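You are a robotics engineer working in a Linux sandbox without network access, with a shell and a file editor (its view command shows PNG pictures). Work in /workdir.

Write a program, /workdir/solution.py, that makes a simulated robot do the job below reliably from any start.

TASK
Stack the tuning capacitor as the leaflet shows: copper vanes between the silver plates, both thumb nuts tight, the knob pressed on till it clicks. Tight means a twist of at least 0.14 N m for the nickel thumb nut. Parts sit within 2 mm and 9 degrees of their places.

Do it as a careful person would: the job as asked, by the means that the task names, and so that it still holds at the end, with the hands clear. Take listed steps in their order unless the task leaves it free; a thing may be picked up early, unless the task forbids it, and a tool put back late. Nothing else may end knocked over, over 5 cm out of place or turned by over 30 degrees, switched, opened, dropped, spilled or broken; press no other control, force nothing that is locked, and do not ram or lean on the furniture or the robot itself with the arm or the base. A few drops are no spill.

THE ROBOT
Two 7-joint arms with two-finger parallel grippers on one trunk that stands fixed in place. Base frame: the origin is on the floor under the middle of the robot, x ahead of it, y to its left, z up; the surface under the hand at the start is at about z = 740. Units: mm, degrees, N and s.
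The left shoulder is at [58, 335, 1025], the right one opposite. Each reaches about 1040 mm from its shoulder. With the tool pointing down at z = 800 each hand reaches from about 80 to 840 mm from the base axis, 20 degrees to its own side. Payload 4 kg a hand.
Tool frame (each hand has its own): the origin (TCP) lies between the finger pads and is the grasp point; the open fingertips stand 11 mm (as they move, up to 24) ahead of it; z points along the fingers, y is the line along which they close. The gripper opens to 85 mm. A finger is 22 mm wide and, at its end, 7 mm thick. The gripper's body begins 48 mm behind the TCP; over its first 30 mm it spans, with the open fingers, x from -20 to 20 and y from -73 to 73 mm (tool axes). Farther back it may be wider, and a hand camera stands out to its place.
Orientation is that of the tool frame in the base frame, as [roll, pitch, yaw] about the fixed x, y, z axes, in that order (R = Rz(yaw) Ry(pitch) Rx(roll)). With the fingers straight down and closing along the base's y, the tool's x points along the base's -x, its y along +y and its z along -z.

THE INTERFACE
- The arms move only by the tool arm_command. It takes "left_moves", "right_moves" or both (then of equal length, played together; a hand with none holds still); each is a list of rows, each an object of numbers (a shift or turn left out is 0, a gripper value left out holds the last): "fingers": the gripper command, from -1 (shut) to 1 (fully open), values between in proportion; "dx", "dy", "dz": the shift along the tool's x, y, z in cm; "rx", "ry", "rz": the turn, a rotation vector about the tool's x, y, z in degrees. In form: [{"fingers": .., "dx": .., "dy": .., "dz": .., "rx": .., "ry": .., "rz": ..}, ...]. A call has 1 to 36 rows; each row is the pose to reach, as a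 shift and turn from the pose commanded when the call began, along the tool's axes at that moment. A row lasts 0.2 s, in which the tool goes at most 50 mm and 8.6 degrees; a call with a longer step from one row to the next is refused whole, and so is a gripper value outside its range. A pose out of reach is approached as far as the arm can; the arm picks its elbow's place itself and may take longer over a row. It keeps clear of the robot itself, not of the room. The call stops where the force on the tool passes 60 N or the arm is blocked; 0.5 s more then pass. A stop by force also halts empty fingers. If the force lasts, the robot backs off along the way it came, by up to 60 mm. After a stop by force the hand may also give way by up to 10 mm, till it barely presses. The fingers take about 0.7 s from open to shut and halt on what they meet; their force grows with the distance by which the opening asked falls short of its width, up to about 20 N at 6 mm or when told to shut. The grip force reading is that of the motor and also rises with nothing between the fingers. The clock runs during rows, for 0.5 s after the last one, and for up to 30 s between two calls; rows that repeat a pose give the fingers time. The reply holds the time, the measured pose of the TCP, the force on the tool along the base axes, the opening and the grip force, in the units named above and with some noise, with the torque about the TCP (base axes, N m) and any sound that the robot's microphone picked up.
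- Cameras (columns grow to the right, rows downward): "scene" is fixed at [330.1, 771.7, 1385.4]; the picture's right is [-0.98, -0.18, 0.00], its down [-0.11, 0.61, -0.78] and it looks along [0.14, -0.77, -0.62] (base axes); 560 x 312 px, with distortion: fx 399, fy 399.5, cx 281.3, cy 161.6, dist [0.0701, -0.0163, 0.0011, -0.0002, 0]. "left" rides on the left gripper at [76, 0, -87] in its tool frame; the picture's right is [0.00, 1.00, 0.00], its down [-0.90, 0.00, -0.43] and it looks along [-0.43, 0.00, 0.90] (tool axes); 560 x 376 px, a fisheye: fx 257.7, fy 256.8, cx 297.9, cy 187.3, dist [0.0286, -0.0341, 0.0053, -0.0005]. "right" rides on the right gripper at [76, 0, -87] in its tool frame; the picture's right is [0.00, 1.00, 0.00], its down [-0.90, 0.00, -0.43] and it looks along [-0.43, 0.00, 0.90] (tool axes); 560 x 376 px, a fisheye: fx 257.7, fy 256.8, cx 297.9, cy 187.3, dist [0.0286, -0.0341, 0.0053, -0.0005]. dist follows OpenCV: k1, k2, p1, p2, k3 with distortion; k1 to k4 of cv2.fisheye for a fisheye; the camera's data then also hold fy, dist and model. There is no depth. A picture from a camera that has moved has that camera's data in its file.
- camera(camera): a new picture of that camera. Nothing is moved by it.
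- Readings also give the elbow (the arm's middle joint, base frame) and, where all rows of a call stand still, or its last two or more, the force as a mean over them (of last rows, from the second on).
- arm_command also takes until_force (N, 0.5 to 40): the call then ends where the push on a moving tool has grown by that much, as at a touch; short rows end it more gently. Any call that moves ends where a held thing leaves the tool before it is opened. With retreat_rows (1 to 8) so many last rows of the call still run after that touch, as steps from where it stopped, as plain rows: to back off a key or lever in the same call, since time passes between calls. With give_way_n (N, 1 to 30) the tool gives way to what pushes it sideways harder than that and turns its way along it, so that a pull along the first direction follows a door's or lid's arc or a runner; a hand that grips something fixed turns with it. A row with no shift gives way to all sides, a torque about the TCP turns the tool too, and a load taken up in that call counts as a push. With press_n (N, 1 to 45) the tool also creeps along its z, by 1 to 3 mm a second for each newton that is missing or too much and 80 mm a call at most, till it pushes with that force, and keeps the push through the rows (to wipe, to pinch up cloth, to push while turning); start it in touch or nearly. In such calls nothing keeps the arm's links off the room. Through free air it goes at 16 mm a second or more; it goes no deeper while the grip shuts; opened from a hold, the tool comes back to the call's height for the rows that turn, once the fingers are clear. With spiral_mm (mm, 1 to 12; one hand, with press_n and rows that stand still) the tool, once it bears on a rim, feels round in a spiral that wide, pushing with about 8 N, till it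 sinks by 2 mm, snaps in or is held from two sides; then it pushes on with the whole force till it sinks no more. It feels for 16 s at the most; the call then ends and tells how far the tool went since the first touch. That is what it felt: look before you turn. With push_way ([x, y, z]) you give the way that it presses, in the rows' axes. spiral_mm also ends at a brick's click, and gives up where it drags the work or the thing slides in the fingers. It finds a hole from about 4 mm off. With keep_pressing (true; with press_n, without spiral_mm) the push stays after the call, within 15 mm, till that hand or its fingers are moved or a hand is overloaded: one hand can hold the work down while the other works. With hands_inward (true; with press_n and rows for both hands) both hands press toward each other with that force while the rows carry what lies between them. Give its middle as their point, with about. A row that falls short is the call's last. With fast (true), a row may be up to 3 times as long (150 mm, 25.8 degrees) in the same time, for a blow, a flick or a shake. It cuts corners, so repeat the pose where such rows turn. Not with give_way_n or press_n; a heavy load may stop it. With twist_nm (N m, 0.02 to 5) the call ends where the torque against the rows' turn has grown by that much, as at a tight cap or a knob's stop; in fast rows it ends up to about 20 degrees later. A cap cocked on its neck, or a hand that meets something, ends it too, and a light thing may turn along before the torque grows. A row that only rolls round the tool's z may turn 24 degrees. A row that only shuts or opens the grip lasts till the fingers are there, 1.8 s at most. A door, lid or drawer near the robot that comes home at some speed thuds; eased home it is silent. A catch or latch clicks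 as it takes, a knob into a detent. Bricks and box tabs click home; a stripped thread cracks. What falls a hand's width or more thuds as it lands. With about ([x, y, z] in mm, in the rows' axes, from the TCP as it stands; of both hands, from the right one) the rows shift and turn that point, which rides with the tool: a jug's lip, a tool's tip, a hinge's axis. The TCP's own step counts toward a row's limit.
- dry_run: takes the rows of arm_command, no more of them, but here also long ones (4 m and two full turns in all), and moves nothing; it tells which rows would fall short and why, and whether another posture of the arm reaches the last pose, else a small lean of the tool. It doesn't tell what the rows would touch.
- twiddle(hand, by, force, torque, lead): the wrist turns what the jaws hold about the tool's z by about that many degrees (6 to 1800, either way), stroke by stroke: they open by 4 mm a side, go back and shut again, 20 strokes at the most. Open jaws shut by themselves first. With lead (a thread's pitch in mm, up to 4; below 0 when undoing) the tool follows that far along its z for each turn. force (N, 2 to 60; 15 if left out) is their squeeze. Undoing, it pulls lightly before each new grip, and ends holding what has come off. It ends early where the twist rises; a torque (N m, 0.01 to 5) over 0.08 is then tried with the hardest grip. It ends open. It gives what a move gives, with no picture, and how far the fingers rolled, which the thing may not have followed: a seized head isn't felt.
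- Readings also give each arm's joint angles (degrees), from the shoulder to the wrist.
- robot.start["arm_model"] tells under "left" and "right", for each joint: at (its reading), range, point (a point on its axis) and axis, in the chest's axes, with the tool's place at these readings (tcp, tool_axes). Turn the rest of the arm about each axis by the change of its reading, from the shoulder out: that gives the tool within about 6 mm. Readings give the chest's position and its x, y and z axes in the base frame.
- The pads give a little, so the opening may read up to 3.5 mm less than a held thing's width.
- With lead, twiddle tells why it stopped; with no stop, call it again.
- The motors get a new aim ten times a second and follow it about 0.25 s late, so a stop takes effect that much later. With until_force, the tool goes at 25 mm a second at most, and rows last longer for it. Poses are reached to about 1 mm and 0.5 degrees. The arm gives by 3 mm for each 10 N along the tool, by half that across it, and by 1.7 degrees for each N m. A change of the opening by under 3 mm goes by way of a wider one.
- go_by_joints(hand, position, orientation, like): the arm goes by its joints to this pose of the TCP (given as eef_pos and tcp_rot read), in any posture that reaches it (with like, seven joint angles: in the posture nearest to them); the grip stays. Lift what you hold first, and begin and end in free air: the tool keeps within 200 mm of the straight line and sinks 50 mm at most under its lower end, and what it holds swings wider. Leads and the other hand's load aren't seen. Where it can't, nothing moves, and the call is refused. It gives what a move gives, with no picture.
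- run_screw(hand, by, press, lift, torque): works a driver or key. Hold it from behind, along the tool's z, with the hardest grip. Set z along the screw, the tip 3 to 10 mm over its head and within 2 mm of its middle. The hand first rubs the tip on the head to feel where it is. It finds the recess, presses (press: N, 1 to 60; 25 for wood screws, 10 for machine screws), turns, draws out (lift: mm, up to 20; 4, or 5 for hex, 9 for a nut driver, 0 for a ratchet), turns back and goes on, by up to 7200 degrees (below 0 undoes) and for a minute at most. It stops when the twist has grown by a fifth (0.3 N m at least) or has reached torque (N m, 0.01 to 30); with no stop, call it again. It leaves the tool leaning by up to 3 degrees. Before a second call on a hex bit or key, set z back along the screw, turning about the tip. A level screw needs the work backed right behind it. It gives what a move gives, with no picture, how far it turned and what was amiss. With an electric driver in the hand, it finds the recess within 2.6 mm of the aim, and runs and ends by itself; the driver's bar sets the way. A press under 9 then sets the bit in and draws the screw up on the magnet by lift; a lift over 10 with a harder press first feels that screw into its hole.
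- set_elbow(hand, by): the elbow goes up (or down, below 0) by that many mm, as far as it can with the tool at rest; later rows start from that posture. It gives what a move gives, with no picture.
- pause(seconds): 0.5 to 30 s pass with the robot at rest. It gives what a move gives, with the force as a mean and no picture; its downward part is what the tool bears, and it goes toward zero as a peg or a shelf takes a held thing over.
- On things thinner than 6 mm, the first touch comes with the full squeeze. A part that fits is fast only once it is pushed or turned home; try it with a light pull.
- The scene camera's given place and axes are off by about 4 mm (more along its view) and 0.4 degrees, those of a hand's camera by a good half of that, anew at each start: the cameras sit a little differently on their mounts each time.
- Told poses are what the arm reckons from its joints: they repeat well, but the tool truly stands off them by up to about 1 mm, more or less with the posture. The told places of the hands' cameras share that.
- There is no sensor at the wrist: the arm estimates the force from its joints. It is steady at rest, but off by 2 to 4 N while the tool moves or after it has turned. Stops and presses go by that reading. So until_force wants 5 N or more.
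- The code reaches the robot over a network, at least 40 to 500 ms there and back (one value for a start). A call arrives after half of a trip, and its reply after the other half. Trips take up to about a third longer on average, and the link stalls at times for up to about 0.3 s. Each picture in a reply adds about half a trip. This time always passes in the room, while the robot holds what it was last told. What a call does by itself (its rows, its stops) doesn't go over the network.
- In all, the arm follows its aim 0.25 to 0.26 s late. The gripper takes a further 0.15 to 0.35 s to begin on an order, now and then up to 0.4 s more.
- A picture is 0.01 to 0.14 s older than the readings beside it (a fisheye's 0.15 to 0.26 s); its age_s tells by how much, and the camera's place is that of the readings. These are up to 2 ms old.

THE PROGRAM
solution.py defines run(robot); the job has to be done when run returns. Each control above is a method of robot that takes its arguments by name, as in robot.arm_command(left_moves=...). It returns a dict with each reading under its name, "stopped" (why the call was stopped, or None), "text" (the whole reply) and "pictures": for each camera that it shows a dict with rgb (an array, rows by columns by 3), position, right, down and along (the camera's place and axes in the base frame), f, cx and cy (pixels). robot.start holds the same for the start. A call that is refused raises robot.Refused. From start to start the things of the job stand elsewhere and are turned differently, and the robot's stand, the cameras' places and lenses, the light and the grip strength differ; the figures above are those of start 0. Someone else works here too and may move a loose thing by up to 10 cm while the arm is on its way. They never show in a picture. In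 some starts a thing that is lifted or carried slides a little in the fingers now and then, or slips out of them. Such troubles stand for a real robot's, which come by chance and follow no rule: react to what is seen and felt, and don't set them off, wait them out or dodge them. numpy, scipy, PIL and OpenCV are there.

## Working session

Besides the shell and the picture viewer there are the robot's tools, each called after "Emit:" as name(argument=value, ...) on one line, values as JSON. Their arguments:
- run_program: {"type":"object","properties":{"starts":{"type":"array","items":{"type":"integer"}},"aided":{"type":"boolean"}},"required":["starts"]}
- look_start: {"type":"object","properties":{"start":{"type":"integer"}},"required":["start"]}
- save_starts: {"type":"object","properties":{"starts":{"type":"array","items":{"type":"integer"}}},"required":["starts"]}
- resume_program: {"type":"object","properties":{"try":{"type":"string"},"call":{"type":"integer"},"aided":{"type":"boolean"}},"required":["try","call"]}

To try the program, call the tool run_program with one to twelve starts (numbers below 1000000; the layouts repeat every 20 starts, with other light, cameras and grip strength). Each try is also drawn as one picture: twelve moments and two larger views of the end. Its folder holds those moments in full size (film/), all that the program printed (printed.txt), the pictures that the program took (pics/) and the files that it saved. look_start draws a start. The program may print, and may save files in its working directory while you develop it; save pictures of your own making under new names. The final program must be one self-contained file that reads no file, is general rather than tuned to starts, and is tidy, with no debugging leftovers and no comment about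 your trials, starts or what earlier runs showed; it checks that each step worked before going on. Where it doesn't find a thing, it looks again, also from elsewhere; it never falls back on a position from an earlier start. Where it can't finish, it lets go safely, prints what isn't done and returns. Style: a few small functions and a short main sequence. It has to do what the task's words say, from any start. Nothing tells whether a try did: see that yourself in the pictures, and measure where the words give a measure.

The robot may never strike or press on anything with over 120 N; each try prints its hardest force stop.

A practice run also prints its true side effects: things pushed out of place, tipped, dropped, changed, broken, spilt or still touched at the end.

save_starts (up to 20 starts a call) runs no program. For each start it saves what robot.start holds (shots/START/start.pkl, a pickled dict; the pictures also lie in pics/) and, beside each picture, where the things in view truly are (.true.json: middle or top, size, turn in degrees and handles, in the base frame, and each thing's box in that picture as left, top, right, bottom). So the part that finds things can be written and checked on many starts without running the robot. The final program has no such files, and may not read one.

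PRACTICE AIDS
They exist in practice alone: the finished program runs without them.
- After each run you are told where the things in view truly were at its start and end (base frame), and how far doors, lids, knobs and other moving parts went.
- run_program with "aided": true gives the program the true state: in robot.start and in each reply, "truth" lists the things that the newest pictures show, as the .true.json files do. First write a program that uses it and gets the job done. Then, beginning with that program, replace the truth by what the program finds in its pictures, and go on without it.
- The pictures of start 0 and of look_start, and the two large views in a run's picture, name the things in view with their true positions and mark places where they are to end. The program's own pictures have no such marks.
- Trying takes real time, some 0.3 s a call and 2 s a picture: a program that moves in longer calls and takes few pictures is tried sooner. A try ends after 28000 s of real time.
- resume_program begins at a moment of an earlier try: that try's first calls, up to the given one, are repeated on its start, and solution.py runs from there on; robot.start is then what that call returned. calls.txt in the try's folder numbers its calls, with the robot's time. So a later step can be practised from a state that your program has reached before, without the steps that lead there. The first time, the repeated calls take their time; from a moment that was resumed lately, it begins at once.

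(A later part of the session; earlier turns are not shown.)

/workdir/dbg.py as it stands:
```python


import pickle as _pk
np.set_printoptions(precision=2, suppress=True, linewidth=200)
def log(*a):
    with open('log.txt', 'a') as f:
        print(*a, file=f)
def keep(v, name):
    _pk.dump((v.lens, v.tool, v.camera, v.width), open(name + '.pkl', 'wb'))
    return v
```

View /workdir/runs/027_start71/film.png

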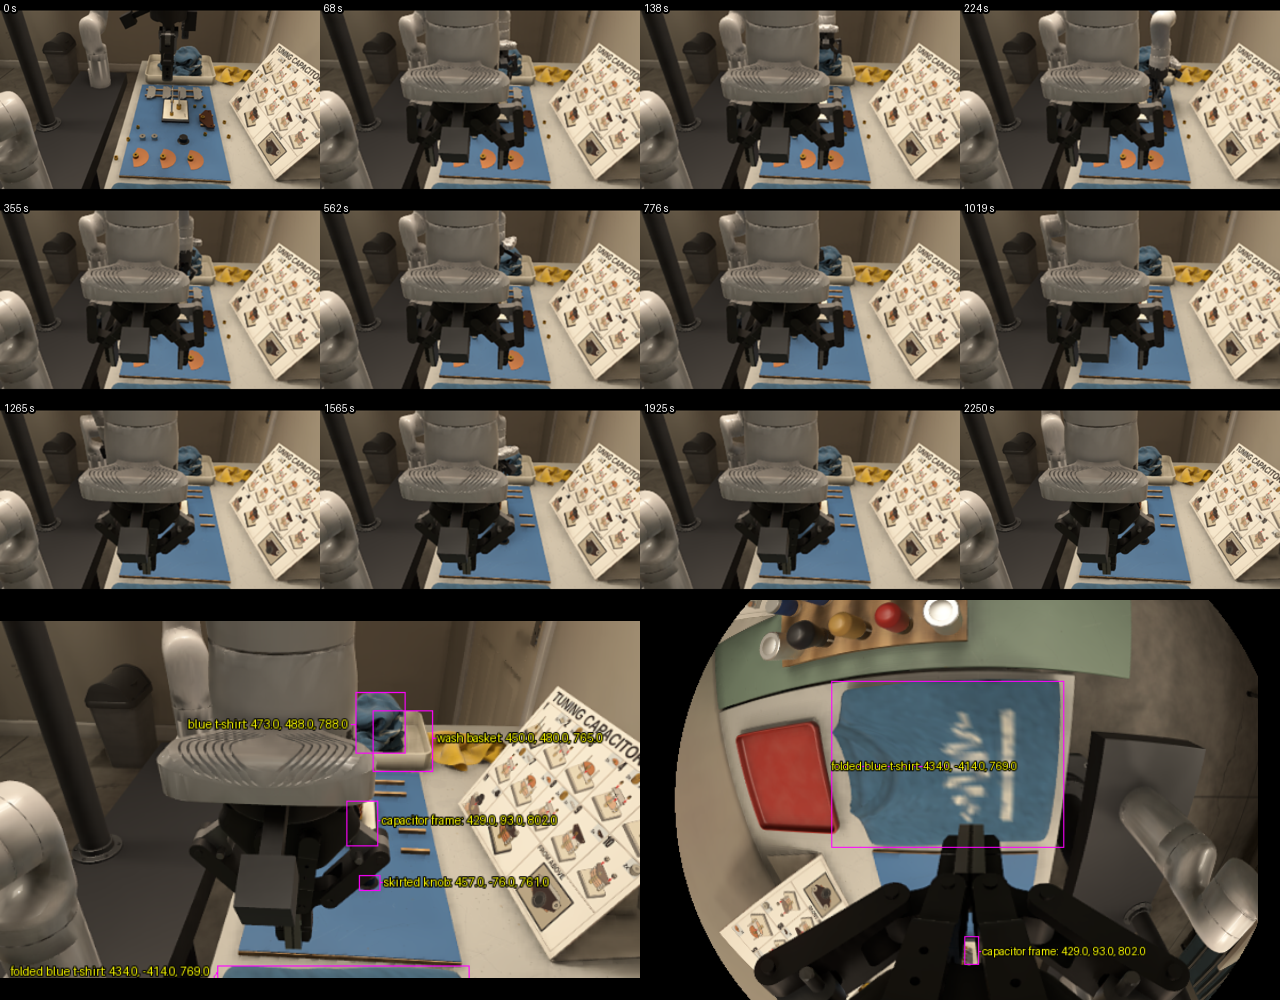

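```bash
cd /workdir && wc -l src/*.py && cat src/core.py src/vis.py
```

```text
  169 src/chart.py
  200 src/core.py
   23 src/dbg.py
  453 src/job.py
   73 src/parts.py
  212 src/plan.py
  115 src/vis.py
 1245 total
"""Stacks a tuning capacitor: plates, spacers and vanes, then the top plate, two thumb nuts and the knob."""
from collections import Counter, namedtuple
from contextlib import suppress
from functools import lru_cache, partial
from itertools import islice, product

import cv2
import numpy as np
from scipy.ndimage import grey_erosion
from scipy.spatial.transform import Rotation


class Mishap(Exception):
    """A step did not go as planned."""


# ---------------------------------------------------------------- poses (mm, degrees)

UP = np.array([0.0, 0.0, 1.0])
inv = np.linalg.inv


def turn(axis, degrees):
    return Rotation.from_euler(axis, degrees, degrees=True).as_matrix()


def pose(place=(0, 0, 0), axes=np.eye(3)):
    T = np.eye(4)
    T[:3, :3], T[:3, 3] = axes, place
    return T


def nudge(v):
    """The pose of a shift (mm) and a rotation vector (degrees)."""
    return pose(v[:3], Rotation.from_rotvec(v[3:6], degrees=True).as_matrix())


def twist(T):
    return np.r_[T[:3, 3], Rotation.from_matrix(T[:3, :3]).as_rotvec(degrees=True)]


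def carry(T, points):
    return np.asarray(points, float) @ T[:3, :3].T + T[:3, 3]


def raised(T, by):
    return pose(by * UP) @ T


def at_height(T, z):
    return raised(T, z - T[2, 3])


def yaw_of(T):
    return np.degrees(np.arctan2(T[1, 0], T[0, 0]))


def tilt_of(T):
    return np.degrees(np.arccos(min(abs(T[2, 2]), 1)))


def turned(T, yaw):
    return T @ pose(axes=turn('z', yaw))


# ---------------------------------------------------------------- the robot

def downward(heading, lean=0.0):
    """Tool axes for fingers that point down, the hand camera looking along the heading."""
    return turn('z', heading) @ turn('y', 180 - lean)


def fingertips(width):
    """How far the fingertips stand ahead of the TCP at an opening."""
    return np.sqrt(57.5 ** 2 - (width / 2 - 5.5) ** 2) - 33.3


def finger_blocks(width):
    """The fingers as blocks in the tool frame: half size along x, span along y, span along z."""
    y, z = width / 2, fingertips(width)
    return [(11, (y, y + 7), (z - 38, z)), (10, (y + 6, y + 13), (z - 38, z - 6)),
            (14, (y, y + 27), (z - 46, z - 37)), (14, (y, y + 31), (z - 56, z - 45)), (20, (y, y / 2 + 49), (z - 72, z - 52))]


class View:
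    """A hand camera's picture, with the camera's pose."""

    def __init__(self, picture, tool, width, mount):
        self.lens, self.tool, self.width = picture, tool, width
        self.rgb = picture['rgb'].astype(np.float32)
        axes = Rotation.from_matrix(np.c_[picture['right'], picture['down'], picture['along']]).as_matrix()
        self.told = pose(picture['position'], axes)
        self.camera = self.told @ mount
        self.open = np.zeros(self.rgb.shape[:2], np.uint8)
        cv2.circle(self.open, (int(picture['cx']), int(picture['cy'])), 278, 1, -1)
        cv2.rectangle(self.open, (0, 0), self.open.shape[::-1], 0, 8)
        self.open[325:] = 0
        for half, ys, zs in finger_blocks(width):
            for side in (1, -1):
                corners = [(x, side * y, z) for x in (-half, 0, half) for y in ys for z in np.linspace(*zs, 3)]
                hull = cv2.convexHull(self.project(carry(tool, corners)).round().astype(np.int32))
                cv2.fillConvexPoly(self.open, hull, 0)
                cv2.polylines(self.open, [hull], True, 0, 3)

    def project(self, points, camera=None):
        q = carry(inv(self.camera if camera is None else camera), points)
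        r = np.hypot(q[..., 0], q[..., 1]) + 1e-9
        a = np.arctan2(r, q[..., 2])
        a = np.where(a < 1.4, a * np.polyval([*self.lens['dist'][::-1], 1], a * a), 9) / r
        return np.stack([self.lens['cx'] + self.lens['f'] * a * q[..., 0],
                         self.lens['cy'] + self.lens['fy'] * a * q[..., 1]], -1)

    def clear(self, pixels):
        """Which pixels show the room, not the picture's border or the gripper."""
        u, v = np.clip(np.nan_to_num(pixels), 0, np.array(self.open.shape[::-1]) - 1).astype(int).T
        return self.open[v, u].T > 0

    def sample(self, pixels, image=None):
        return cv2.remap(self.rgb if image is None else image, pixels.astype(np.float32), None, cv2.INTER_CUBIC)


class Arm:
    UPPER, FORE, HAND = 420.8, 314.3, 309.6

    def __init__(self, robot, side):
        self.robot, self.side = robot, side
        self.sign = 1 if side == 'left' else -1
        self.shoulder = np.array([60.0, 330.0 * self.sign, 1025.0])
        self.mount = np.eye(4)
        self.park = pose([380, 480 * self.sign, 1080], downward(-90 * self.sign))
        self.calibrated = self.clicked = False
        self.read(robot.start)

    def read(self, reply, aim=None):
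        self.reply, self.stopped = reply, reply.get('stopped')
        self.clicked |= 'snap' in str(reply.get('heard'))
        self.tool = pose(reply[self.side + '_eef_pos'], turn('xyz', reply[self.side + '_tcp_rot']))
        self.width, self.squeeze = reply[self.side + '_width'], reply[self.side + '_finger_force']
        self.force = np.array(reply[self.side + '_ft_force'])  # dev
        kept = aim is not None and not self.stopped and np.abs(twist(inv(aim) @ self.tool)).max() < 2
        self.aim = aim if kept else self.tool
        trace(self)  # dev
        return reply

    def call(self, control, aim=None, **arguments):
        """Use one of the robot's controls; a refused call may have moved the arm, so it is read anew."""
        try:
            return self.read(control(**arguments), aim)
        except self.robot.Refused as refusal:
            self.read(self.robot.pause(seconds=0.5), self.aim)
            raise Mishap(f'refused: {refusal}') from None

    def posture(self, T):
        """Elbow-up joint angles for a tool pose, or None where it is out of easy reach."""
        w = T[:3, 3] - self.HAND * T[:3, 2] - self.shoulder
        span = np.linalg.norm(w)
        if not 262 < span < 728:
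            return None
        azimuth = np.degrees(np.arctan2(w[1], w[0]))
        elbow = np.degrees(np.arccos((span ** 2 - self.UPPER ** 2 - self.FORE ** 2) / (2 * self.UPPER * self.FORE)))
        upper = np.degrees(np.arccos(w[2] / span) - np.arcsin(self.FORE * np.sin(np.radians(elbow)) / span))
        M = turn('yz', [upper + elbow, azimuth]).T @ T[:3, :3]
        a, b, c = np.degrees([np.arctan2(M[1, 2], M[0, 2]), np.arccos(min(M[2, 2], 1)), np.arctan2(-M[2, 1], M[2, 0])])
        q = np.array([-azimuth * self.sign, upper, 0, elbow, a * self.sign, b, c * self.sign])
        return q if abs(a) < 80 and 12 < b < 112 and abs(c) < 168 else None

    def travel(self, T):
        like = self.posture(T)
        if like is None:
            raise Mishap('a place is out of reach')
        angles = Rotation.from_matrix(T[:3, :3]).as_euler('xyz', degrees=True)
        self.call(self.robot.go_by_joints, T, hand=self.side, position=T[:3, 3].tolist(), orientation=angles.tolist(),
                  like=like.tolist())

    def move(self, T, step=30.0, rest=0, **options):
        """A straight move to a tool pose, step mm a row."""
        v = twist(inv(self.aim) @ T)
        n = int(np.clip(np.ceil(max(np.linalg.norm(v[:3]) / step, np.linalg.norm(v[3:]) / 8)), 1, 36 - rest))
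        shares = [(i + 1) / n for i in range(n)] + [1] * rest
        rows = [dict(zip(('dx', 'dy', 'dz', 'rx', 'ry', 'rz'), (s * v / [10, 10, 10, 1, 1, 1]).tolist())) for s in shares]
        self.call(self.robot.arm_command, T, **{self.side + '_moves': rows}, **options)

    def feel(self, T, step, force):
        """Move toward a pose till the tool touches; a stop counts as a touch only if it comes again at once."""
        for attempt in range(3):
            height = self.tool[2, 3]
            self.move(T, step, until_force=force)
            if not self.stopped or (attempt and self.tool[2, 3] > height - 2):
                return

    def fingers(self, width):
        rows = [{'fingers': float(np.clip(width / 42.5 - 1, -1, 1))}]
        self.call(self.robot.arm_command, self.aim, **{self.side + '_moves': rows})

    def look(self):
        reply = self.robot.camera(camera=self.side)
        if self.side + '_eef_pos' in reply:
            self.read(reply, self.aim)
        keep(View(reply['pictures'][self.side], self.tool, self.width, self.mount))  # dev
        return View(reply['pictures'][self.side], self.tool, self.width, self.mount)


# ---------------------------------------------------------------- edge models and their fit to pictures

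ANY, LIGHT, DARK = (0, 0, 0), (0.58, 0.58, 0.58), (-0.58, -0.58, -0.58)
WARM, BLUE = (0.6, 0.2, -0.77), (-0.77, 0, 0.64)
ALWAYS, NEAR, FAR = 0, 1, -1
WIDE, NARROW = (6, 5, 4, 3, 2, 1.5), (3, 2, 1.5, 1.5)


def rim(corners, z, tone=ANY, seen=ALWAYS, bulge=0.0, pitch=2.0, trim=0.0):
    """Edge samples along a level, anticlockwise outline: point, tangent, tone, side seen from, bulge."""
    rows = []
    for a, b in zip(np.array(corners, float), np.roll(corners, -1, 0)):
        length = np.linalg.norm(b - a)
        n, t = max(1, round((length - 2 * trim) / pitch)), (b - a) / length
        rows += [[*(a + t * (trim + (length - 2 * trim) * (i + 0.5) / n)), z, *t, 0, *tone, seen, bulge] for i in range(n)]
    return np.array(rows)


def circle(radius, centre=(0, 0), n=None, start=0, end=360):
    a = np.radians(np.linspace(start, end, n or max(16, int(radius * 4)), endpoint=end - start < 360))
    return np.array(centre) + radius * np.c_[np.cos(a), np.sin(a)]


def ring(radius, z, centre=(0, 0), tone=ANY, seen=ALWAYS):
    n = max(16, int(radius * 4))
    return rim(circle(radius / np.cos(np.pi / n), centre, n), z, tone, seen)


def post(radius, low, high, centre=(0, 0), tone=ANY):
    """Edge samples along both flanks of an upright cylinder."""
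    heights = np.arange(low + 0.75, high, 1.5)
    return np.array([[*centre, z, 0, 0, way, *tone, ALWAYS, radius] for z in heights for way in (1, -1)])


def box(x, y, centre=(0, 0)):
    return np.array([(x, -y), (x, y), (-x, y), (-x, -y)]) + centre


def find_edges(view, model, T, reach):
    """For each visible sample the nearest strong edge across it: (samples, normals, edge pixels, contrast)."""
    points, tangents = carry(T, model[:, :3]), model[:, 3:6] @ T[:3, :3].T
    sight = view.camera[:3, 3] - points
    distance = np.linalg.norm(sight, axis=1)
    facing = np.sum(np.cross(tangents, T[:3, 2]) * sight, 1) / distance
    pixels = view.project(points)
    along = view.project(points + 0.1 * tangents) - pixels
    length = np.linalg.norm(along, axis=1) + 1e-9
    along /= length[:, None]
    normal = np.c_[-along[:, 1], along[:, 0]]
    sideways = np.cross(tangents, sight)
    sideways /= np.linalg.norm(sideways, axis=1)[:, None] + 1e-9
    points = points + model[:, 10:11] * sideways
    pixels = view.project(points)
    ok = view.clear(pixels) & (facing * model[:, 9] >= 0) & (length * distance > 0.02 * view.lens['f'])
    if not ok.any():
        return np.zeros((0, 3)), np.zeros((0, 2)), np.zeros((0, 2)), np.zeros(0), ok
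    points, pixels, along, normal, tone = points[ok], pixels[ok], along[ok], normal[ok], model[ok, 6:9]
    steps = np.arange(-reach - 1.0, reach + 1.01, 0.5)
    line = pixels[:, None] + steps[:, None] * normal[:, None]
    profile = sum(view.sample(line + s * along[:, None]) for s in (-0.8, 0, 0.8)) / 3
    slope = profile[:, :-2] - profile[:, 2:]
    strength = np.where(tone.any(1)[:, None], np.sum(slope * tone[:, None], 2), np.linalg.norm(slope, axis=2))
    before, here, after = strength[:, :-2], strength[:, 1:-1], strength[:, 2:]
    score = np.where((here >= before) & (here > after), here, 0) * np.exp(-0.7 * (steps[2:-2] / reach) ** 2)
    i, best = np.arange(len(score)), score.argmax(1)
    before, here, after = before[i, best], here[i, best], after[i, best]
    offset = steps[2:-2][best] + 0.25 * (after - before) / np.maximum(2 * here - before - after, 1e-3)
    contrast = np.where(score[i, best] > 0, here, 0)
    return carry(inv(T), points), normal, pixels + np.clip(offset, -reach, reach)[:, None] * normal, contrast, ok


def fit(model, views, T, spread, held=False, about=np.eye(4), mount_spread=None, reaches=NARROW):
    """Refine a thing's pose on the edges in the views; a held thing's pose is relative to the tool.

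    spread: how far the pose may be off (mm, degrees) along and round the axes of about, a pose on the thing.
    Returns the pose, the share of its edges that are there and, with mount_spread, the camera's offset.
    """
    prior = np.maximum(np.r_[spread, np.zeros(6) if mount_spread is None else mount_spread], 1e-4)
    free, x = np.flatnonzero(prior > 1e-3), np.zeros(12)
    cameras = [view.camera for view in views]
    if not views:
        return T, 0.0

    def moved(x):
        return T @ about @ nudge(x[:6]) @ inv(about)

    def placed(view, x):
        return view.tool @ moved(x) if held else moved(x)

    def misfit(x, edges):
        return np.concatenate([np.sum(normal * (view.project(carry(placed(view, x), points), camera @ nudge(x[6:])) - found), 1)
                               for view, camera, (points, normal, found, *_) in zip(views, cameras, edges)])

    for reach in reaches:
        for view, camera in zip(views, cameras):
            view.camera = camera @ nudge(x[6:])
        edges = [find_edges(view, model, placed(view, x), reach) for view in views]
        contrast = np.concatenate([e[3] for e in edges])
        if len(contrast) < 8:
            return T, 0.0
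        trust = np.clip((contrast - 4) / 16, 0, 1)
        r = misfit(x, edges)
        J = np.array([misfit(x + 0.01 * np.eye(12)[k], edges) - r for k in free]).T / 0.01
        step = np.zeros(len(free))
        for _ in range(6):
            w = trust / (1 + ((r + J @ step) / (0.35 * reach)) ** 2) ** 2
            step = -np.linalg.solve(J.T @ (J * w[:, None]) + np.diag(prior[free] ** -2),
                                    J.T @ (w * r) + x[free] / prior[free] ** 2)
        x[free] += step
    share = float(np.mean((np.abs(r + J @ step) < 0.9) * np.clip((contrast - 4) / 6, 0, 1)))
    for view, camera in zip(views, cameras):
        view.camera = camera @ nudge(x[6:])
    return moved(x), share
```

```bash
cd /workdir && cat src/parts.py src/chart.py
```

```text
# ---------------------------------------------------------------- the kit (x runs from the shaft to the rods)

TABLE, MAT, RAIL = 740.0, 751.0, 760.4
RODS, SHAFT, ROD_TOP, SHAFT_TOP, BASE_TOP = [(15, 45), (15, -45)], (-13, 0), 100.5, 103.0, 21.3
ALL_ROUND = range(0, 360, 15)

Hold = namedtuple('Hold', 'x ys top deepest width headings')
Part = namedtuple('Part', 'kind pose')


def mirrored(half):
    return np.array([(x, -y) for x, y in half[::-1]] + half, float)


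class Kind:
    """A kind of part: its body as (outline, height) pairs, its edges, the height of the plainest ones, and its holds."""

    def __init__(self, name, solids, edges, level, holds=(), round_=False):
        self.name, self.solids, self.edges, self.level = name, solids, np.vstack(edges), level
        self.holds, self.round = holds, round_
        self.outline = solids[0][0]
        self.radius = np.linalg.norm(self.outline, axis=1).max()


MAT_OUTLINE = box(164.7, 280)
MAT_EDGES = rim(MAT_OUTLINE, 0, BLUE, pitch=6, trim=4)
COLLARS = [(RODS[0], 6.9, 31.8), (RODS[1], 6.9, 31.8), (SHAFT, 9.4, 37.8)]
COLLAR_EDGES = np.vstack([edges for c, r, z in COLLARS for edges in (
    ring(r, z + 0.7, c, WARM, FAR), ring(r, BASE_TOP, c, WARM, NEAR), post(r, 22, 31, c, WARM))])
FRAME = Kind('frame', [(box(53, 72), BASE_TOP), *[(circle(r, c), z) for c, r, z in COLLARS],
                       *[(circle(3, c), ROD_TOP) for c in RODS], (circle(3.5, SHAFT), SHAFT_TOP)],
             [rim(box(45.3, 64.3), 17.6, LIGHT, FAR, bulge=3.6, trim=3), rim(box(48.7, 67.6), 14.8, LIGHT, NEAR, trim=4),
              *[ring(2, ROD_TOP, c) for c in RODS], ring(2, SHAFT_TOP, SHAFT),
              *[post(3, 87.5, 98.5, c) for c in (*RODS, SHAFT)]], 15)

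PLATE_OUTLINE = mirrored([(20.1, 36.1), (6.2, 53.1), (-16, 53.1)])
PLATE = Kind('silver plate', [(PLATE_OUTLINE, 1.5)],
             [rim(PLATE_OUTLINE, 1.5, trim=1), ring(3.1, 1.5, (0, 45)), ring(3.1, 1.5, (0, -45))], 1.5,
             [Hold(2, (0, 4, -4, 8, -8, 14, -14, 23, -23, 26, -26), 1.5, -6.5, 36, (90, -90))])

VANE_OUTLINE = np.vstack([circle(42.1, n=25, start=-90, end=90), [(-9.1, 8), (-9.1, -8)]])
VANE = Kind('copper vane', [(VANE_OUTLINE, 1.8), (circle(9.5), 11.5)],
            [rim(VANE_OUTLINE, 1.8, pitch=2.5), ring(9.5, 11.9), rim(box(3.1, 3.1), 11.9, DARK, pitch=1, trim=0.7)], 1.8,
            [Hold(0, (0,), 11.9, 3, 19, ALL_ROUND)])

TOP_OUTLINE = mirrored([(10.1, 54.9), (-13.8, 54.9), (-40.8, 13)])
TOP = Kind('top plate', [(TOP_OUTLINE, 6), (circle(8.1, (-28, 0)), 13)],
           [rim(TOP_OUTLINE, 6, seen=FAR, trim=1), rim(TOP_OUTLINE, 0, seen=NEAR, trim=1), ring(3.4, 6, (0, 45)),
            ring(3.4, 6, (0, -45)), ring(8.1, 13, (-28, 0), WARM), ring(3.2, 13, (-28, 0), DARK)], 6,
           [Hold(-15.4, (0, 6, -6, 12, -12), 6, -6.5, 51, (90, -90)), Hold(-28, (0,), 13, 6.8, 16.2, ALL_ROUND)])

SPACER = Kind('spacer', [(circle(6.6), 10)],
              [ring(6.6, 10), ring(3.7, 10, tone=DARK), ring(6.3, 0, seen=NEAR), post(6.4, 1, 9)], 10,
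              [Hold(0, (0,), 10, 1, 13, ALL_ROUND)], True)
LYING = Kind('spacer', [(box(5.2, 6.6), 13)], [rim(box(5, 6.5), 9)], 9,
             [Hold(0, (0,), 6.5, 1, 13, (0, 180)), Hold(0, (0,), 11, 1, 11, (90, -90)), Hold(0, (0,), 4.5, 1, 14, range(0, 360, 5))])
NUT = Kind('thumb nut', [(circle(11.5), 13.5)], [ring(10.95, 13.5), ring(3.03, 13.5, tone=DARK), ring(10.7, 0, seen=NEAR)],
           13.5, [Hold(0, (0,), 13.5, 2.5, 22, ALL_ROUND)], True)
KNOB = Kind('knob', [(circle(21), 5), (circle(15), 19)], [ring(20.9, 0.3, tone=DARK), ring(14.7, 17.8)], 8,
            [Hold(0, (0,), 18, 6, 30, ALL_ROUND)], True)


def leaflet():
    """The parts in the leaflet's order, each with its seat on the frame."""
    for layer in range(4):
        z = 31.8 + 11.5 * layer
        yield Part(PLATE, pose([15, 0, z]))
        yield from (Part(SPACER, pose([*rod, z + 1.5])) for rod in RODS)
        yield Part(VANE, pose([*SHAFT, z + 6])) if layer < 3 else Part(TOP, pose([15, 0, z + 11.5]))
    yield from (Part(NUT, pose([*rod, 83.8])) for rod in RODS)
    yield Part(KNOB, pose([*SHAFT, 92.3]))


# ---------------------------------------------------------------- finding the things

class Chart:
    """A square of the bench as seen from straight above, blended from the views that look down on it most steeply."""

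    def __init__(self, views, centre, half, z, cell=1.0, mat=None):
        self.cell, self.corner = cell, np.array(centre[:2], float) - half
        steps = np.arange(0, 2 * half + cell / 2, cell)
        self.places = self.corner + np.stack(np.meshgrid(steps, steps, indexing='ij'), -1)
        self.off_mat = np.zeros(self.places.shape[:2]) if mat is None else beyond(MAT_OUTLINE, mat, self.places)
        self.points = points = np.dstack([self.places, z - (MAT - TABLE) * (self.off_mat > 1)])
        total, colour = 1e-12, 0
        for view in views:
            pixels = view.project(points)
            sight = view.camera[:3, 3] - points
            weight = view.clear(pixels) * (sight[..., 2] / np.linalg.norm(sight, axis=2)) ** 16
            total, colour = total + weight, colour + weight[..., None] * view.sample(pixels)
        self.seen = total > 1e-6
        self.rgb = np.maximum(colour / total[..., None], 0)
        self.blue = (self.rgb[..., 2] - self.rgb[..., 0]) / (self.rgb.sum(2) + 30)

    def index(self, places):
        cells = np.round((np.asarray(places)[..., :2] - self.corner) / self.cell).astype(int)
        return tuple(np.moveaxis(np.clip(cells, 0, len(self.places) - 1), -1, 0))

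    def grain(self, image):
        """For each cell the direction in which an image changes, as a complex number of twice that angle."""
        gx, gy = np.gradient(np.atleast_3d(cv2.GaussianBlur(image, (0, 0), 0.9)), axis=(0, 1))
        grain = np.sum((gx + 1j * gy) ** 2, 2)
        return grain / (np.abs(grain) + 0.0016) * self.seen

    def brass(self):
        """How much each cell looks like the middle of a small brass thing."""
        warm = np.clip(-self.blue / 0.15 - 0.4, 0, 1)
        return cv2.GaussianBlur(warm, (0, 0), 3.5 / self.cell) - cv2.GaussianBlur(warm, (0, 0), 9 / self.cell)

    def search(self, edges, yaws, apart, bonus=0, image=None):
        """The poses at which the chart's edges run like the given ones, best first, each with its score."""
        edges, grain = edges[edges[:, 5] == 0], self.grain(np.log(self.rgb + 40) if image is None else image)
        n = int(np.linalg.norm(edges[:, :2], axis=1).max() / self.cell) + 3
        score, best = np.zeros(grain.shape), np.zeros(grain.shape)
        for yaw in yaws:
            R, kernel = turn('z', yaw)[:2, :2], np.zeros((2 * n + 1, 2 * n + 1), complex)
            cells = np.round(edges[:, :2] @ R.T / self.cell).astype(int) + n
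            np.add.at(kernel, tuple(cells.T), -(edges[:, 3:5] @ R.T @ [1, 1j]) ** 2 / len(edges))
            here = sum(cv2.filter2D(f(grain).astype(np.float32), -1, f(kernel).astype(np.float32)) for f in (np.real, np.imag))
            score, best = np.maximum(score, here), np.where(here > score, yaw, best)
        score += bonus
        while score.max() > 0.4:
            cell = np.unravel_index(score.argmax(), score.shape)
            yield pose(self.points[cell], turn('z', best[cell])), score[cell]
            score[np.linalg.norm(self.places - self.places[cell], axis=2) < apart] = 0


def beyond(outline, T, places):
    """How far places lie outside a convex outline that stands at a pose (below 0: inside)."""
    corners = carry(T, np.c_[outline, np.zeros(len(outline))])[:, :2]
    sides = np.roll(corners, -1, 0) - corners
    normals = sides[:, ::-1] * (1, -1) / np.linalg.norm(sides, axis=1)[:, None]
    return np.max(places[..., :2] @ normals.T - np.sum(corners * normals, 1), -1)


def nearest(views, T, count=3):
    """The views that show a place from closest by."""
    shown = [view for view in views if view.clear(view.project(T[None, :3, 3]))[0]]
    return sorted(shown, key=lambda view: np.linalg.norm(view.camera[:3, 3] - T[:3, 3]))[:count]


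def along_sight(view, T, z):
    """The pose at another height that shows at the same place in a view."""
    sight = T[:3, 3] - view.camera[:3, 3]
    return pose(sight * (z - T[2, 3]) / sight[2]) @ T


def spread(kind, shift, rise=0.0, tilt=0.0):
    return [shift, shift, rise, tilt, tilt, 0 if kind.round else shift]


def best_of(fits):
    return max(fits, key=lambda fitted: fitted[1], default=(None, 0.0))


def upright(view, P):
    """Whether a spacer shows its bore from above, as a spot less red than the brass round it."""
    rings = np.array([np.c_[circle(radius, n=12), np.full(12, SPACER.level)] for radius in (1.5, 5.2)])
    bore, face = view.sample(view.project(carry(P, rings)))[..., 0]
    return bore.mean() < 0.8 * np.median(face)


def lying_spacer(view, T, gleam=True):
    """A spacer on its side, told by its brass colour and the gleam along its back: its pose, and how well it fits."""
    patch, middle = Chart([view], T[:2, 3], 20, T[2, 3] + 9, 0.5), T[:2, 3]
    brass = patch.blue < min(np.percentile(patch.blue, 40) - 0.1, -0.06)
    for _ in range(6):
        distance = np.linalg.norm(patch.places - middle, axis=2)
        if not brass[distance < 9].any():
            return T, 0.0
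        middle = patch.places[brass & (distance < 9)].mean(0)
    light, back = patch.rgb.mean(2), distance < 3.5
    gx, gy = np.gradient(light)
    across = np.sum((gx + 1j * gy)[back] ** 2)
    shiny = light[back].std() > 0.11 * light[back].mean() and abs(across) > 0.25 * np.sum((gx ** 2 + gy ** 2)[back])
    share = brass[distance < 5.5].mean() - 2 * brass[(distance > 9.5) & (distance < 13)].mean()
    log('     brassy', round(light[back].std() / light[back].mean(), 2), round(abs(across) / np.sum((gx ** 2 + gy ** 2)[back] + 1e-9), 2), round(share, 2))  # dev
    return pose([*middle, T[2, 3]], turn('z', np.degrees(np.angle(across)) / 2 + 90)), share * (shiny or not gleam)


def examine(kind, views, guesses):
    """Fit a part from the best of some guesses, level or else askew: (part, share of its edges that are there)."""
    P, share = best_of(fit(kind.edges, views, T, spread(kind, 4), reaches=WIDE) for T in guesses)
    if kind is SPACER and not (share > 0.62 and upright(views[0], P)):
        kind, (P, share) = LYING, best_of(lying_spacer(views[0], T) for T in guesses)
    elif not kind.round:
        askew, better = fit(kind.edges, views, P, spread(kind, 4, 8, 10), reaches=WIDE)
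        if better > share + 0.1:
            P, share = askew, better
    return Part(kind, P), share


def confirm(part, views):
    """A part's exact pose from the views so far, and how well the last of them shows it there."""
    kind, P = part
    if kind is LYING:
        Q, share = lying_spacer(views[-1], P, gleam=False)
        return pose(Q[:3, 3], P[:3, :3]), share
    P = fit(kind.edges, views, P, spread(kind, 3, 0.5))[0]
    return P, fit(kind.edges, views[-1:], P, spread(kind, 0.3))[1]


def find_mat(views):
    chart = Chart(views, (550, 50), 600, MAT, 4)
    return next(chart.search(MAT_EDGES, range(-90, 90, 2), 30, image=2 * chart.blue), [None])[0]


def find_frame(views, mat, edges):
    guesses = Chart(views, mat[:2, 3], 360, MAT + FRAME.level, 2).search(FRAME.edges[FRAME.edges[:, 2] < 30], range(0, 180, 3), 40)
    guesses = islice((at_height(T, MAT) for T, _ in guesses if beyond(MAT_OUTLINE, mat, T[:3, 3]) < 50), 4)
    F, share = best_of(fit(edges, nearest(views, T, 2), turned(T, yaw), [5, 5, 3, 0, 0, 3], reaches=(10, 8) + WIDE)
                       for T in guesses for yaw in (0, 180))
    log('frame', F is not None and twist(F), round(share, 2))  # dev
    return at_height(F, MAT) if share > 0.4 else None


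def find_parts(views, mat, frame, wanted):
    """The loose parts on and round the mat, up to the wanted number of each kind."""
    parts = []
    for kind in (PLATE, TOP, VANE, KNOB, NUT, SPACER):
        if not wanted[kind]:
            continue
        chart = Chart(views, mat[:2, 3], 380, MAT + kind.level + 9 * (kind in (PLATE, TOP)), 1 if kind.radius < 15 else 2, mat)
        found = []
        yaws, bonus = [0] if kind.round else range(0, 360, 4), chart.brass() if kind is SPACER else 0
        for T, score in islice(chart.search(kind.edges, yaws, max(10, 0.9 * kind.radius), bonus), 60):
            off, near = beyond(MAT_OUTLINE, mat, T[:3, 3]), nearest(views, T)
            taken = kind.radius < 25 and any(beyond(k.outline, P, T[:3, 3]) < 2 for k, P in [(FRAME, frame), *parts])
            if off > 100 or not near or taken or beyond(FRAME.outline, frame, T[:3, 3]) < -25:
                continue
            on_rails, on_mat, on_table = (raised(along_sight(near[0], T, z + kind.level), -kind.level) for z in (RAIL, MAT, TABLE))
            off = beyond(MAT_OUTLINE, mat, (on_mat[:3, 3] + on_table[:3, 3]) / 2)
            part, share = examine(kind, near, [on_table] if off > 2.5 else [on_mat, on_rails][:1 + (kind in (PLATE, TOP))])
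            log('  found', kind.name, part.kind is LYING, twist(part.pose), round(score, 2), round(share, 2))  # dev
            if share > 0.55 and share + score > 1.38:
                found.append(part)
            if len(found) == wanted[kind]:
                break
        parts += found
    return parts
```

```bash
cd /workdir && cat src/plan.py src/dbg.py
```

```text
# ---------------------------------------------------------------- choosing a hold

PLAY, TRAVEL = 8, 905.0
BODY = [((-20, 20), (-67, 67), (-90, -48)), ((-38, 38), (-38, 38), (-130, -78)),
        ((-57, -28), (-30, 30), (-130, -86)), ((38, 97), (-30, 30), (-115, -82))]
SIGHT = np.linspace((8, 0, 4), (76, 0, -112), 30)

Plan = namedtuple('Plan', 'cost arm grip width overlap goal drop')
NO_PLAN = Plan(np.inf, None, None, 0, 0, None, 0)


@lru_cache(None)
def gripper_points(width):
    """Points all over the gripper as it shuts on a width."""
    blocks = BODY + [((-half, half), side * np.array(ys), zs)
                     for w in (width, width + PLAY) for half, ys, zs in finger_blocks(w) for side in (1, -1)]
    grids = [np.meshgrid(*[np.linspace(a, b, int(abs(b - a) / 5) + 2) for a, b in (xs, ys)], np.linspace(*zs, 3))
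             for xs, ys, zs in blocks]
    return np.vstack([np.stack(grid, -1).reshape(-1, 3) for grid in grids])


def disc(radius):
    return cv2.getStructuringElement(cv2.MORPH_ELLIPSE, (2 * radius + 1, 2 * radius + 1))


class Relief:
    """How high things stand on the bench: the table, the mat, the wooden rails on it and the known things."""

    def __init__(self, views, mat, things, rests, failed):
        self.mat, self.rests, self.failed = mat, rests, failed
        self.chart = chart = Chart(views, mat[:2, 3], 400, RAIL)
        self.off_mat = beyond(MAT_OUTLINE, mat, chart.places)
        wood = (self.off_mat < -5) & (chart.blue < np.median(chart.blue[self.off_mat < 0]) - 0.21)
        known = cv2.dilate(self.draw(things), disc(3)) > 0
        rails = cv2.morphologyEx(np.uint8(wood & ~known), cv2.MORPH_OPEN, disc(1)) > 0
        self.ground = np.select([rails, self.off_mat < 0], [RAIL, MAT], TABLE).astype(np.float32)
        self.spare = ~(rails | known) & (self.off_mat < -5)

    def draw(self, things):
        heights = np.zeros(self.off_mat.shape, np.float32)
        tops = [carry(P, np.c_[outline, np.full(len(outline), z)]) for kind, P in things for outline, z in kind.solids]
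        for top in sorted(tops, key=lambda top: top[:, 2].max()):
            cv2.fillPoly(heights, [np.int32(np.column_stack(self.chart.index(top)[::-1]))], top[:, 2].max())
        return heights

    def stand(self, things, wanted):
        """Put these things on the ground. The gripper is better not near them, nor farther off the mat than need be."""
        self.heights = cv2.dilate(np.maximum(self.ground, self.draw(things)), disc(1))
        border = max(24, self.off_mat[self.chart.index(wanted[:3, 3])] + 13)
        unknown = TABLE + np.clip(10 * (self.off_mat - border), 0, 105)
        self.wary = np.maximum(cv2.GaussianBlur(cv2.dilate(self.heights, disc(3)), (0, 0), 1.5), unknown)

    def clearance(self, T, width):
        """How far the gripper must rise from a pose to be clear, and how crowded or ill-tried the place is then."""
        body, sight = carry(T, gripper_points(width)), carry(T, SIGHT)
        rise = max(0.0, np.max(self.heights[self.chart.index(body)] + 0.6 - body[:, 2]))
        points = np.vstack([body, sight])
        crowd = np.sqrt(np.clip(self.wary[self.chart.index(points)] - points[:, 2] - rise, 0, 10).sum()) / 25
        apart = np.array([np.abs(twist(inv(failed) @ raised(T, rise))).max() for failed in self.failed])
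        return rise, crowd + 2 * np.sum(apart < 4) + 0.5 * np.sum(apart < 20)

    def free_rest(self, P):
        """Of the places where plates lay on their rails, the nearest one that is free."""
        free = [R for R in self.rests if self.heights[self.chart.index(carry(R, PLATE.edges[:, :3]))].max() < RAIL + 1]
        return min(free, key=lambda R: np.linalg.norm((R - P)[:2, 3]), default=P)

    def free_spots(self, radius):
        room = cv2.distanceTransform(np.uint8(self.spare & (self.heights < MAT + 1)), cv2.DIST_L2, 5)
        for _ in range(3):
            cell = np.unravel_index(room.argmax(), room.shape)
            if room[cell] > radius:
                yield pose([*self.chart.places[cell], MAT])
            room[np.linalg.norm(self.chart.places - self.chart.places[cell], axis=2) < 100] = 0


def strain(arm, T):
    """How awkward a tool pose and the way down to it are for an arm."""
    postures = [arm.posture(T), arm.posture(at_height(T, TRAVEL))]
    by_other_arm = np.linalg.norm(T[:2, 3] - arm.shoulder[:2] * (1, -1)) < 280
    if by_other_arm or not -0.5 < T[2, 0] < 0.86 or any(q is None for q in postures):
        return np.inf
    return 0.01 * (tilt_of(T) + sum(max(0, 35 - q[3], q[3] - 130) + (q[6] / 100) ** 4 for q in postures))


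def holds(arms, relief, part):
    """All the ways to take a part where it lies, best first."""
    plans = []
    for hold, lean in product(part.kind.holds, (0, 10, -10, 20, -20)):
        dip = np.sin(np.radians(lean))
        for y, aside, heading in product(hold.ys, (0, 5, -5, 8, -8) if hold.width < 15 else (0,), hold.headings):
            grip = pose([hold.x, y, hold.deepest + 11 * abs(dip)], turn('z', heading)) @ pose([aside, 0, 0], downward(0, lean))
            grip = grip @ pose([0, 0, -fingertips(hold.width)])
            strains = [strain(arm, part.pose @ grip) + 0.4 * arms.index(arm) for arm in arms]
            if min(strains) < np.inf:
                rise, crowd = relief.clearance(part.pose @ grip, hold.width)
                overlap = hold.top - hold.deepest - rise - 11 * abs(dip) + aside * dip
                cost = 6 / max(overlap, 0.1) + max(4.5 - overlap, 0) + crowd + 0.008 * aside ** 2 + 0.005 * abs(y)
                plans += [Plan(cost + extra, arm, raised(grip, rise), hold.width, overlap, None, 0)
                          for arm, extra in zip(arms, strains) if extra < np.inf and overlap > 0.4 * (hold.top - hold.deepest)]
    return sorted(plans, key=lambda plan: plan.cost)


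def best_plan(relief, start, takes, goals, most_drop):
    """Of the ways to take a part, the one that also brings it best to one of the goals, or a little above it."""
    best = NO_PLAN
    for take in takes[:80]:
        for goal in goals:
            cost = take.cost + 0.06 * (3 - np.sum(start[:3, :3] * goal[:3, :3]))
            cost += strain(take.arm, goal @ take.grip) if cost < best.cost else np.inf
            if cost < best.cost:
                drop, crowd = relief.clearance(goal @ take.grip, take.width)
                cost += 0.03 * drop + 0.5 * crowd
                if drop <= most_drop and cost < best.cost:
                    best = take._replace(cost=cost, goal=goal, drop=drop)
    return best


def tip_under(kind):
    """The height of the tip that a kind of part goes over first."""
    return SHAFT_TOP if kind in (VANE, TOP, KNOB) else ROD_TOP


def plan_seating(arms, relief, part, S):
    if part.kind is LYING:
        return NO_PLAN
    goals = [turned(S, yaw) for yaw in ALL_ROUND] if part.kind.round else [S]
    most_drop = max(MAT + tip_under(part.kind) - 10 - S[2, 3], 1)
    return best_plan(relief, part.pose, holds(arms, relief, part), goals, most_drop)


def plan_move(arms, relief, part, S, direct):
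    """A plan to lay a part where it can be taken better: a plate off-centre on its rails, a spacer on its end, or to a free spot."""
    kind, P = part
    takes, choices = holds(arms, relief, part), []
    spots = [turned(spot, yaw) for spot in relief.free_spots(kind.radius + 10) for yaw in range(0, 360, 30)]
    if kind in (PLATE, TOP):
        shifted = ([turned(relief.free_rest(P) @ pose([0, y, 0]), yaw) for y in (17, -17) for yaw in (0, 180)] if kind is PLATE
                   else [P @ pose([x, 0, 0]) for x in (14, -14)])
        better = [Q for Q in shifted if plan_seating(arms, relief, Part(kind, Q), S).overlap > direct.overlap + 1.5]
        choices.append(best_plan(relief, P, takes, better, 4))
    if kind is LYING:
        tipped = [pose([0, 0, 8], turn('y', angle)) @ pose([0, 0, -6.5]) for angle in (56, -56)]
        across = [take for take in takes if abs(take.grip[1, 1]) > 0.99]
        choices.append(best_plan(relief, P, across, [spot @ T for spot in spots for T in tipped], 0.5))
    if direct.arm is None:
        detour = best_plan(relief, P, takes, spots, 8 if kind in (PLATE, TOP) else 1)
        choices.append(detour._replace(cost=detour.cost + 2.5))
    return min(choices, key=lambda plan: plan.cost, default=NO_PLAN)


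def plan_for(arms, relief, part, S):
    """The next thing to do with a part: (plan, whether it brings the part to its seat)."""
    direct, hold = plan_seating(arms, relief, part, S), part.kind.holds[0]
    move = plan_move(arms, relief, part, S, direct) if direct.overlap < 0.55 * (hold.top - hold.deepest) else NO_PLAN
    return (move, False) if move.arm else (direct, True)


def in_the_way(relief, grid, turns):
    """How much a plate and the gripper on it would run into, for each turn and each place of a grid on the mat."""
    cells, middle = relief.chart.index(carry(relief.mat, grid)), grid[29:60, 49:80]
    heights = relief.heights[cells]
    rails = cv2.morphologyEx(np.uint8(relief.ground[cells] > MAT), cv2.MORPH_CLOSE, np.ones((13, 1), np.uint8)) > 0
    fixed = rails | (heights > MAT + 20) | (np.abs(grid[..., 1]) > MAT_OUTLINE.max())
    low = cv2.GaussianBlur((heights > np.where(relief.off_mat[cells] > 3, TABLE, MAT) + 1) + 10.0 * fixed, (0, 0), 1)
    shapes = [(low, PLATE.outline), (low, box(30, 9, (2, 0))), (30.0 * (heights > MAT + 50), box(66, 20, (2, 0)))]
    return np.array([sum(cv2.filter2D(things, -1, 1.0 * (beyond(outline, T, middle) < 4)) for things, outline in shapes)
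                     for T in turns])


def way_to_edge(arms, relief, P):
    """The first poses on a plate's clearest way along the mat to a long side, where nearly half of it overhangs."""
    wide = 4.9 * np.mgrid[-44:45, -64:65, 0:1][..., 0].transpose(1, 2, 0)
    grid, turns = wide[12:-12], [pose(axes=turn('z', yaw)) for yaw in range(0, 360, 15)]
    reach = np.min([np.linalg.norm((carry(relief.mat, grid) - arm.shoulder)[..., :2], axis=2) for arm in arms], 0)
    hindrance = in_the_way(relief, wide, turns)
    toll = hindrance[:, 12:-12] + 0.1 + 20 * ((reach < 270) | (reach > 680))
    cost = np.full(toll.shape, 1e6)
    cost[6::12, [0, -1]] = 15 * (toll[6::12, [0, -1]] + hindrance[6::12, [8, -9]])
    steps = np.array(list(product((-1, 0, 1), repeat=3)))
    lengths = np.linalg.norm(steps * (2, 1, 1), axis=1)
    for _ in range(90):
        wrapped = np.pad(cost, ((1, 1), (0, 0), (0, 0)), 'wrap')
        cost = np.minimum(cost, toll + grey_erosion(wrapped, structure=-lengths.reshape(3, 3, 3))[1:-1])
    here = inv(relief.mat) @ P
    cells = [np.round([yaw_of(here) / 15, *(here[:2, 3] - grid[0, 0, :2]) / 4.9]).astype(int)]
    for _ in range(12):
        near = np.ravel_multi_index((cells[-1] + steps).T, cost.shape, mode=('wrap', 'clip', 'clip'))
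        cells.append(np.unravel_index(near[np.argmin(cost.flat[near] + lengths)], cost.shape))
    way = [relief.mat @ pose(grid[i, j]) @ turns[k] for k, i, j in dict.fromkeys(cells[1:])]
    return [pose([*P[:2, 3], MAT], turn('z', yaw_of(P))), *way]


def plan_slide(arms, relief, way):
    """The best way to pinch a plate, the fingertips on the mat, and to slide it through some poses."""
    best = NO_PLAN
    for arm, heading, lean, y in product(arms, (90, -90), (10, -10, 20, -20), (0, 14, -14, 26, -26)):
        grip = pose([2, y, 0.6 + 11 * abs(np.sin(np.radians(lean)))], downward(heading, lean)) @ pose([0, 0, -fingertips(36)])
        cost = 0.4 * arms.index(arm) + 0.01 * abs(y) + np.mean([strain(arm, Q @ grip) for Q in way])
        if cost < best.cost:
            cost += sum(relief.clearance(way[0] @ grip, 36)) + 0.2 * np.mean([relief.clearance(Q @ grip, 36)[0] for Q in way])
            best = Plan(cost, arm, grip, 36, 0, way[-1], 0) if cost < best.cost else best
    return best


def laid(kind, goal):
    """A part as it comes to rest when let go at a goal."""
    if kind is LYING and tilt_of(goal) > 40:
        middle = carry(goal, [0, 0, 6.5]) - 7 * np.sign(goal[2, 0]) * goal[:3, 0]
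        return Part(SPACER, pose([*middle[:2], MAT]))
    return Part(kind, goal)


import pickle as _pk
np.set_printoptions(precision=2, suppress=True, linewidth=200)
_N = [0]
def log(*a):
    with open('log.txt', 'a') as f:
        print(*a, file=f)
    with open('trace.txt', 'a') as f:
        print(*a, file=f)
def trace(arm):
    r = arm.reply
    with open('trace.txt', 'a') as f:
        print('      .', r.get('t'), arm.side[0], arm.tool[:3, 3], 'w', arm.width, 'F', arm.force, r.get('stopped') or '', r.get('heard') or '', file=f)
def keep(v):
    _N[0] += 1
    _pk.dump((v.lens, v.tool, v.camera, v.width), open(f'v{_N[0]:03d}.pkl', 'wb'))
    with open('trace.txt', 'a') as f:
        print('      view', _N[0], file=f)
def describe(p, P):
    if p.arm is None: return 'NONE'
    def hl(T): return f"h{np.degrees(np.arctan2(-T[1,0],-T[0,0])):.0f}/l{np.degrees(np.arcsin(-T[2,0])):.0f}"
    return f"{P[:3,3].round()} {p.arm.side[0]} c{p.cost:.1f} w{p.width} ov{p.overlap:.1f} at{carry(p.grip,[0,0,fingertips(p.width)])[:2].round()} {hl(P@p.grip)}>{hl(p.goal@p.grip)} drop{p.drop:.1f} v{_N[0]}"
```

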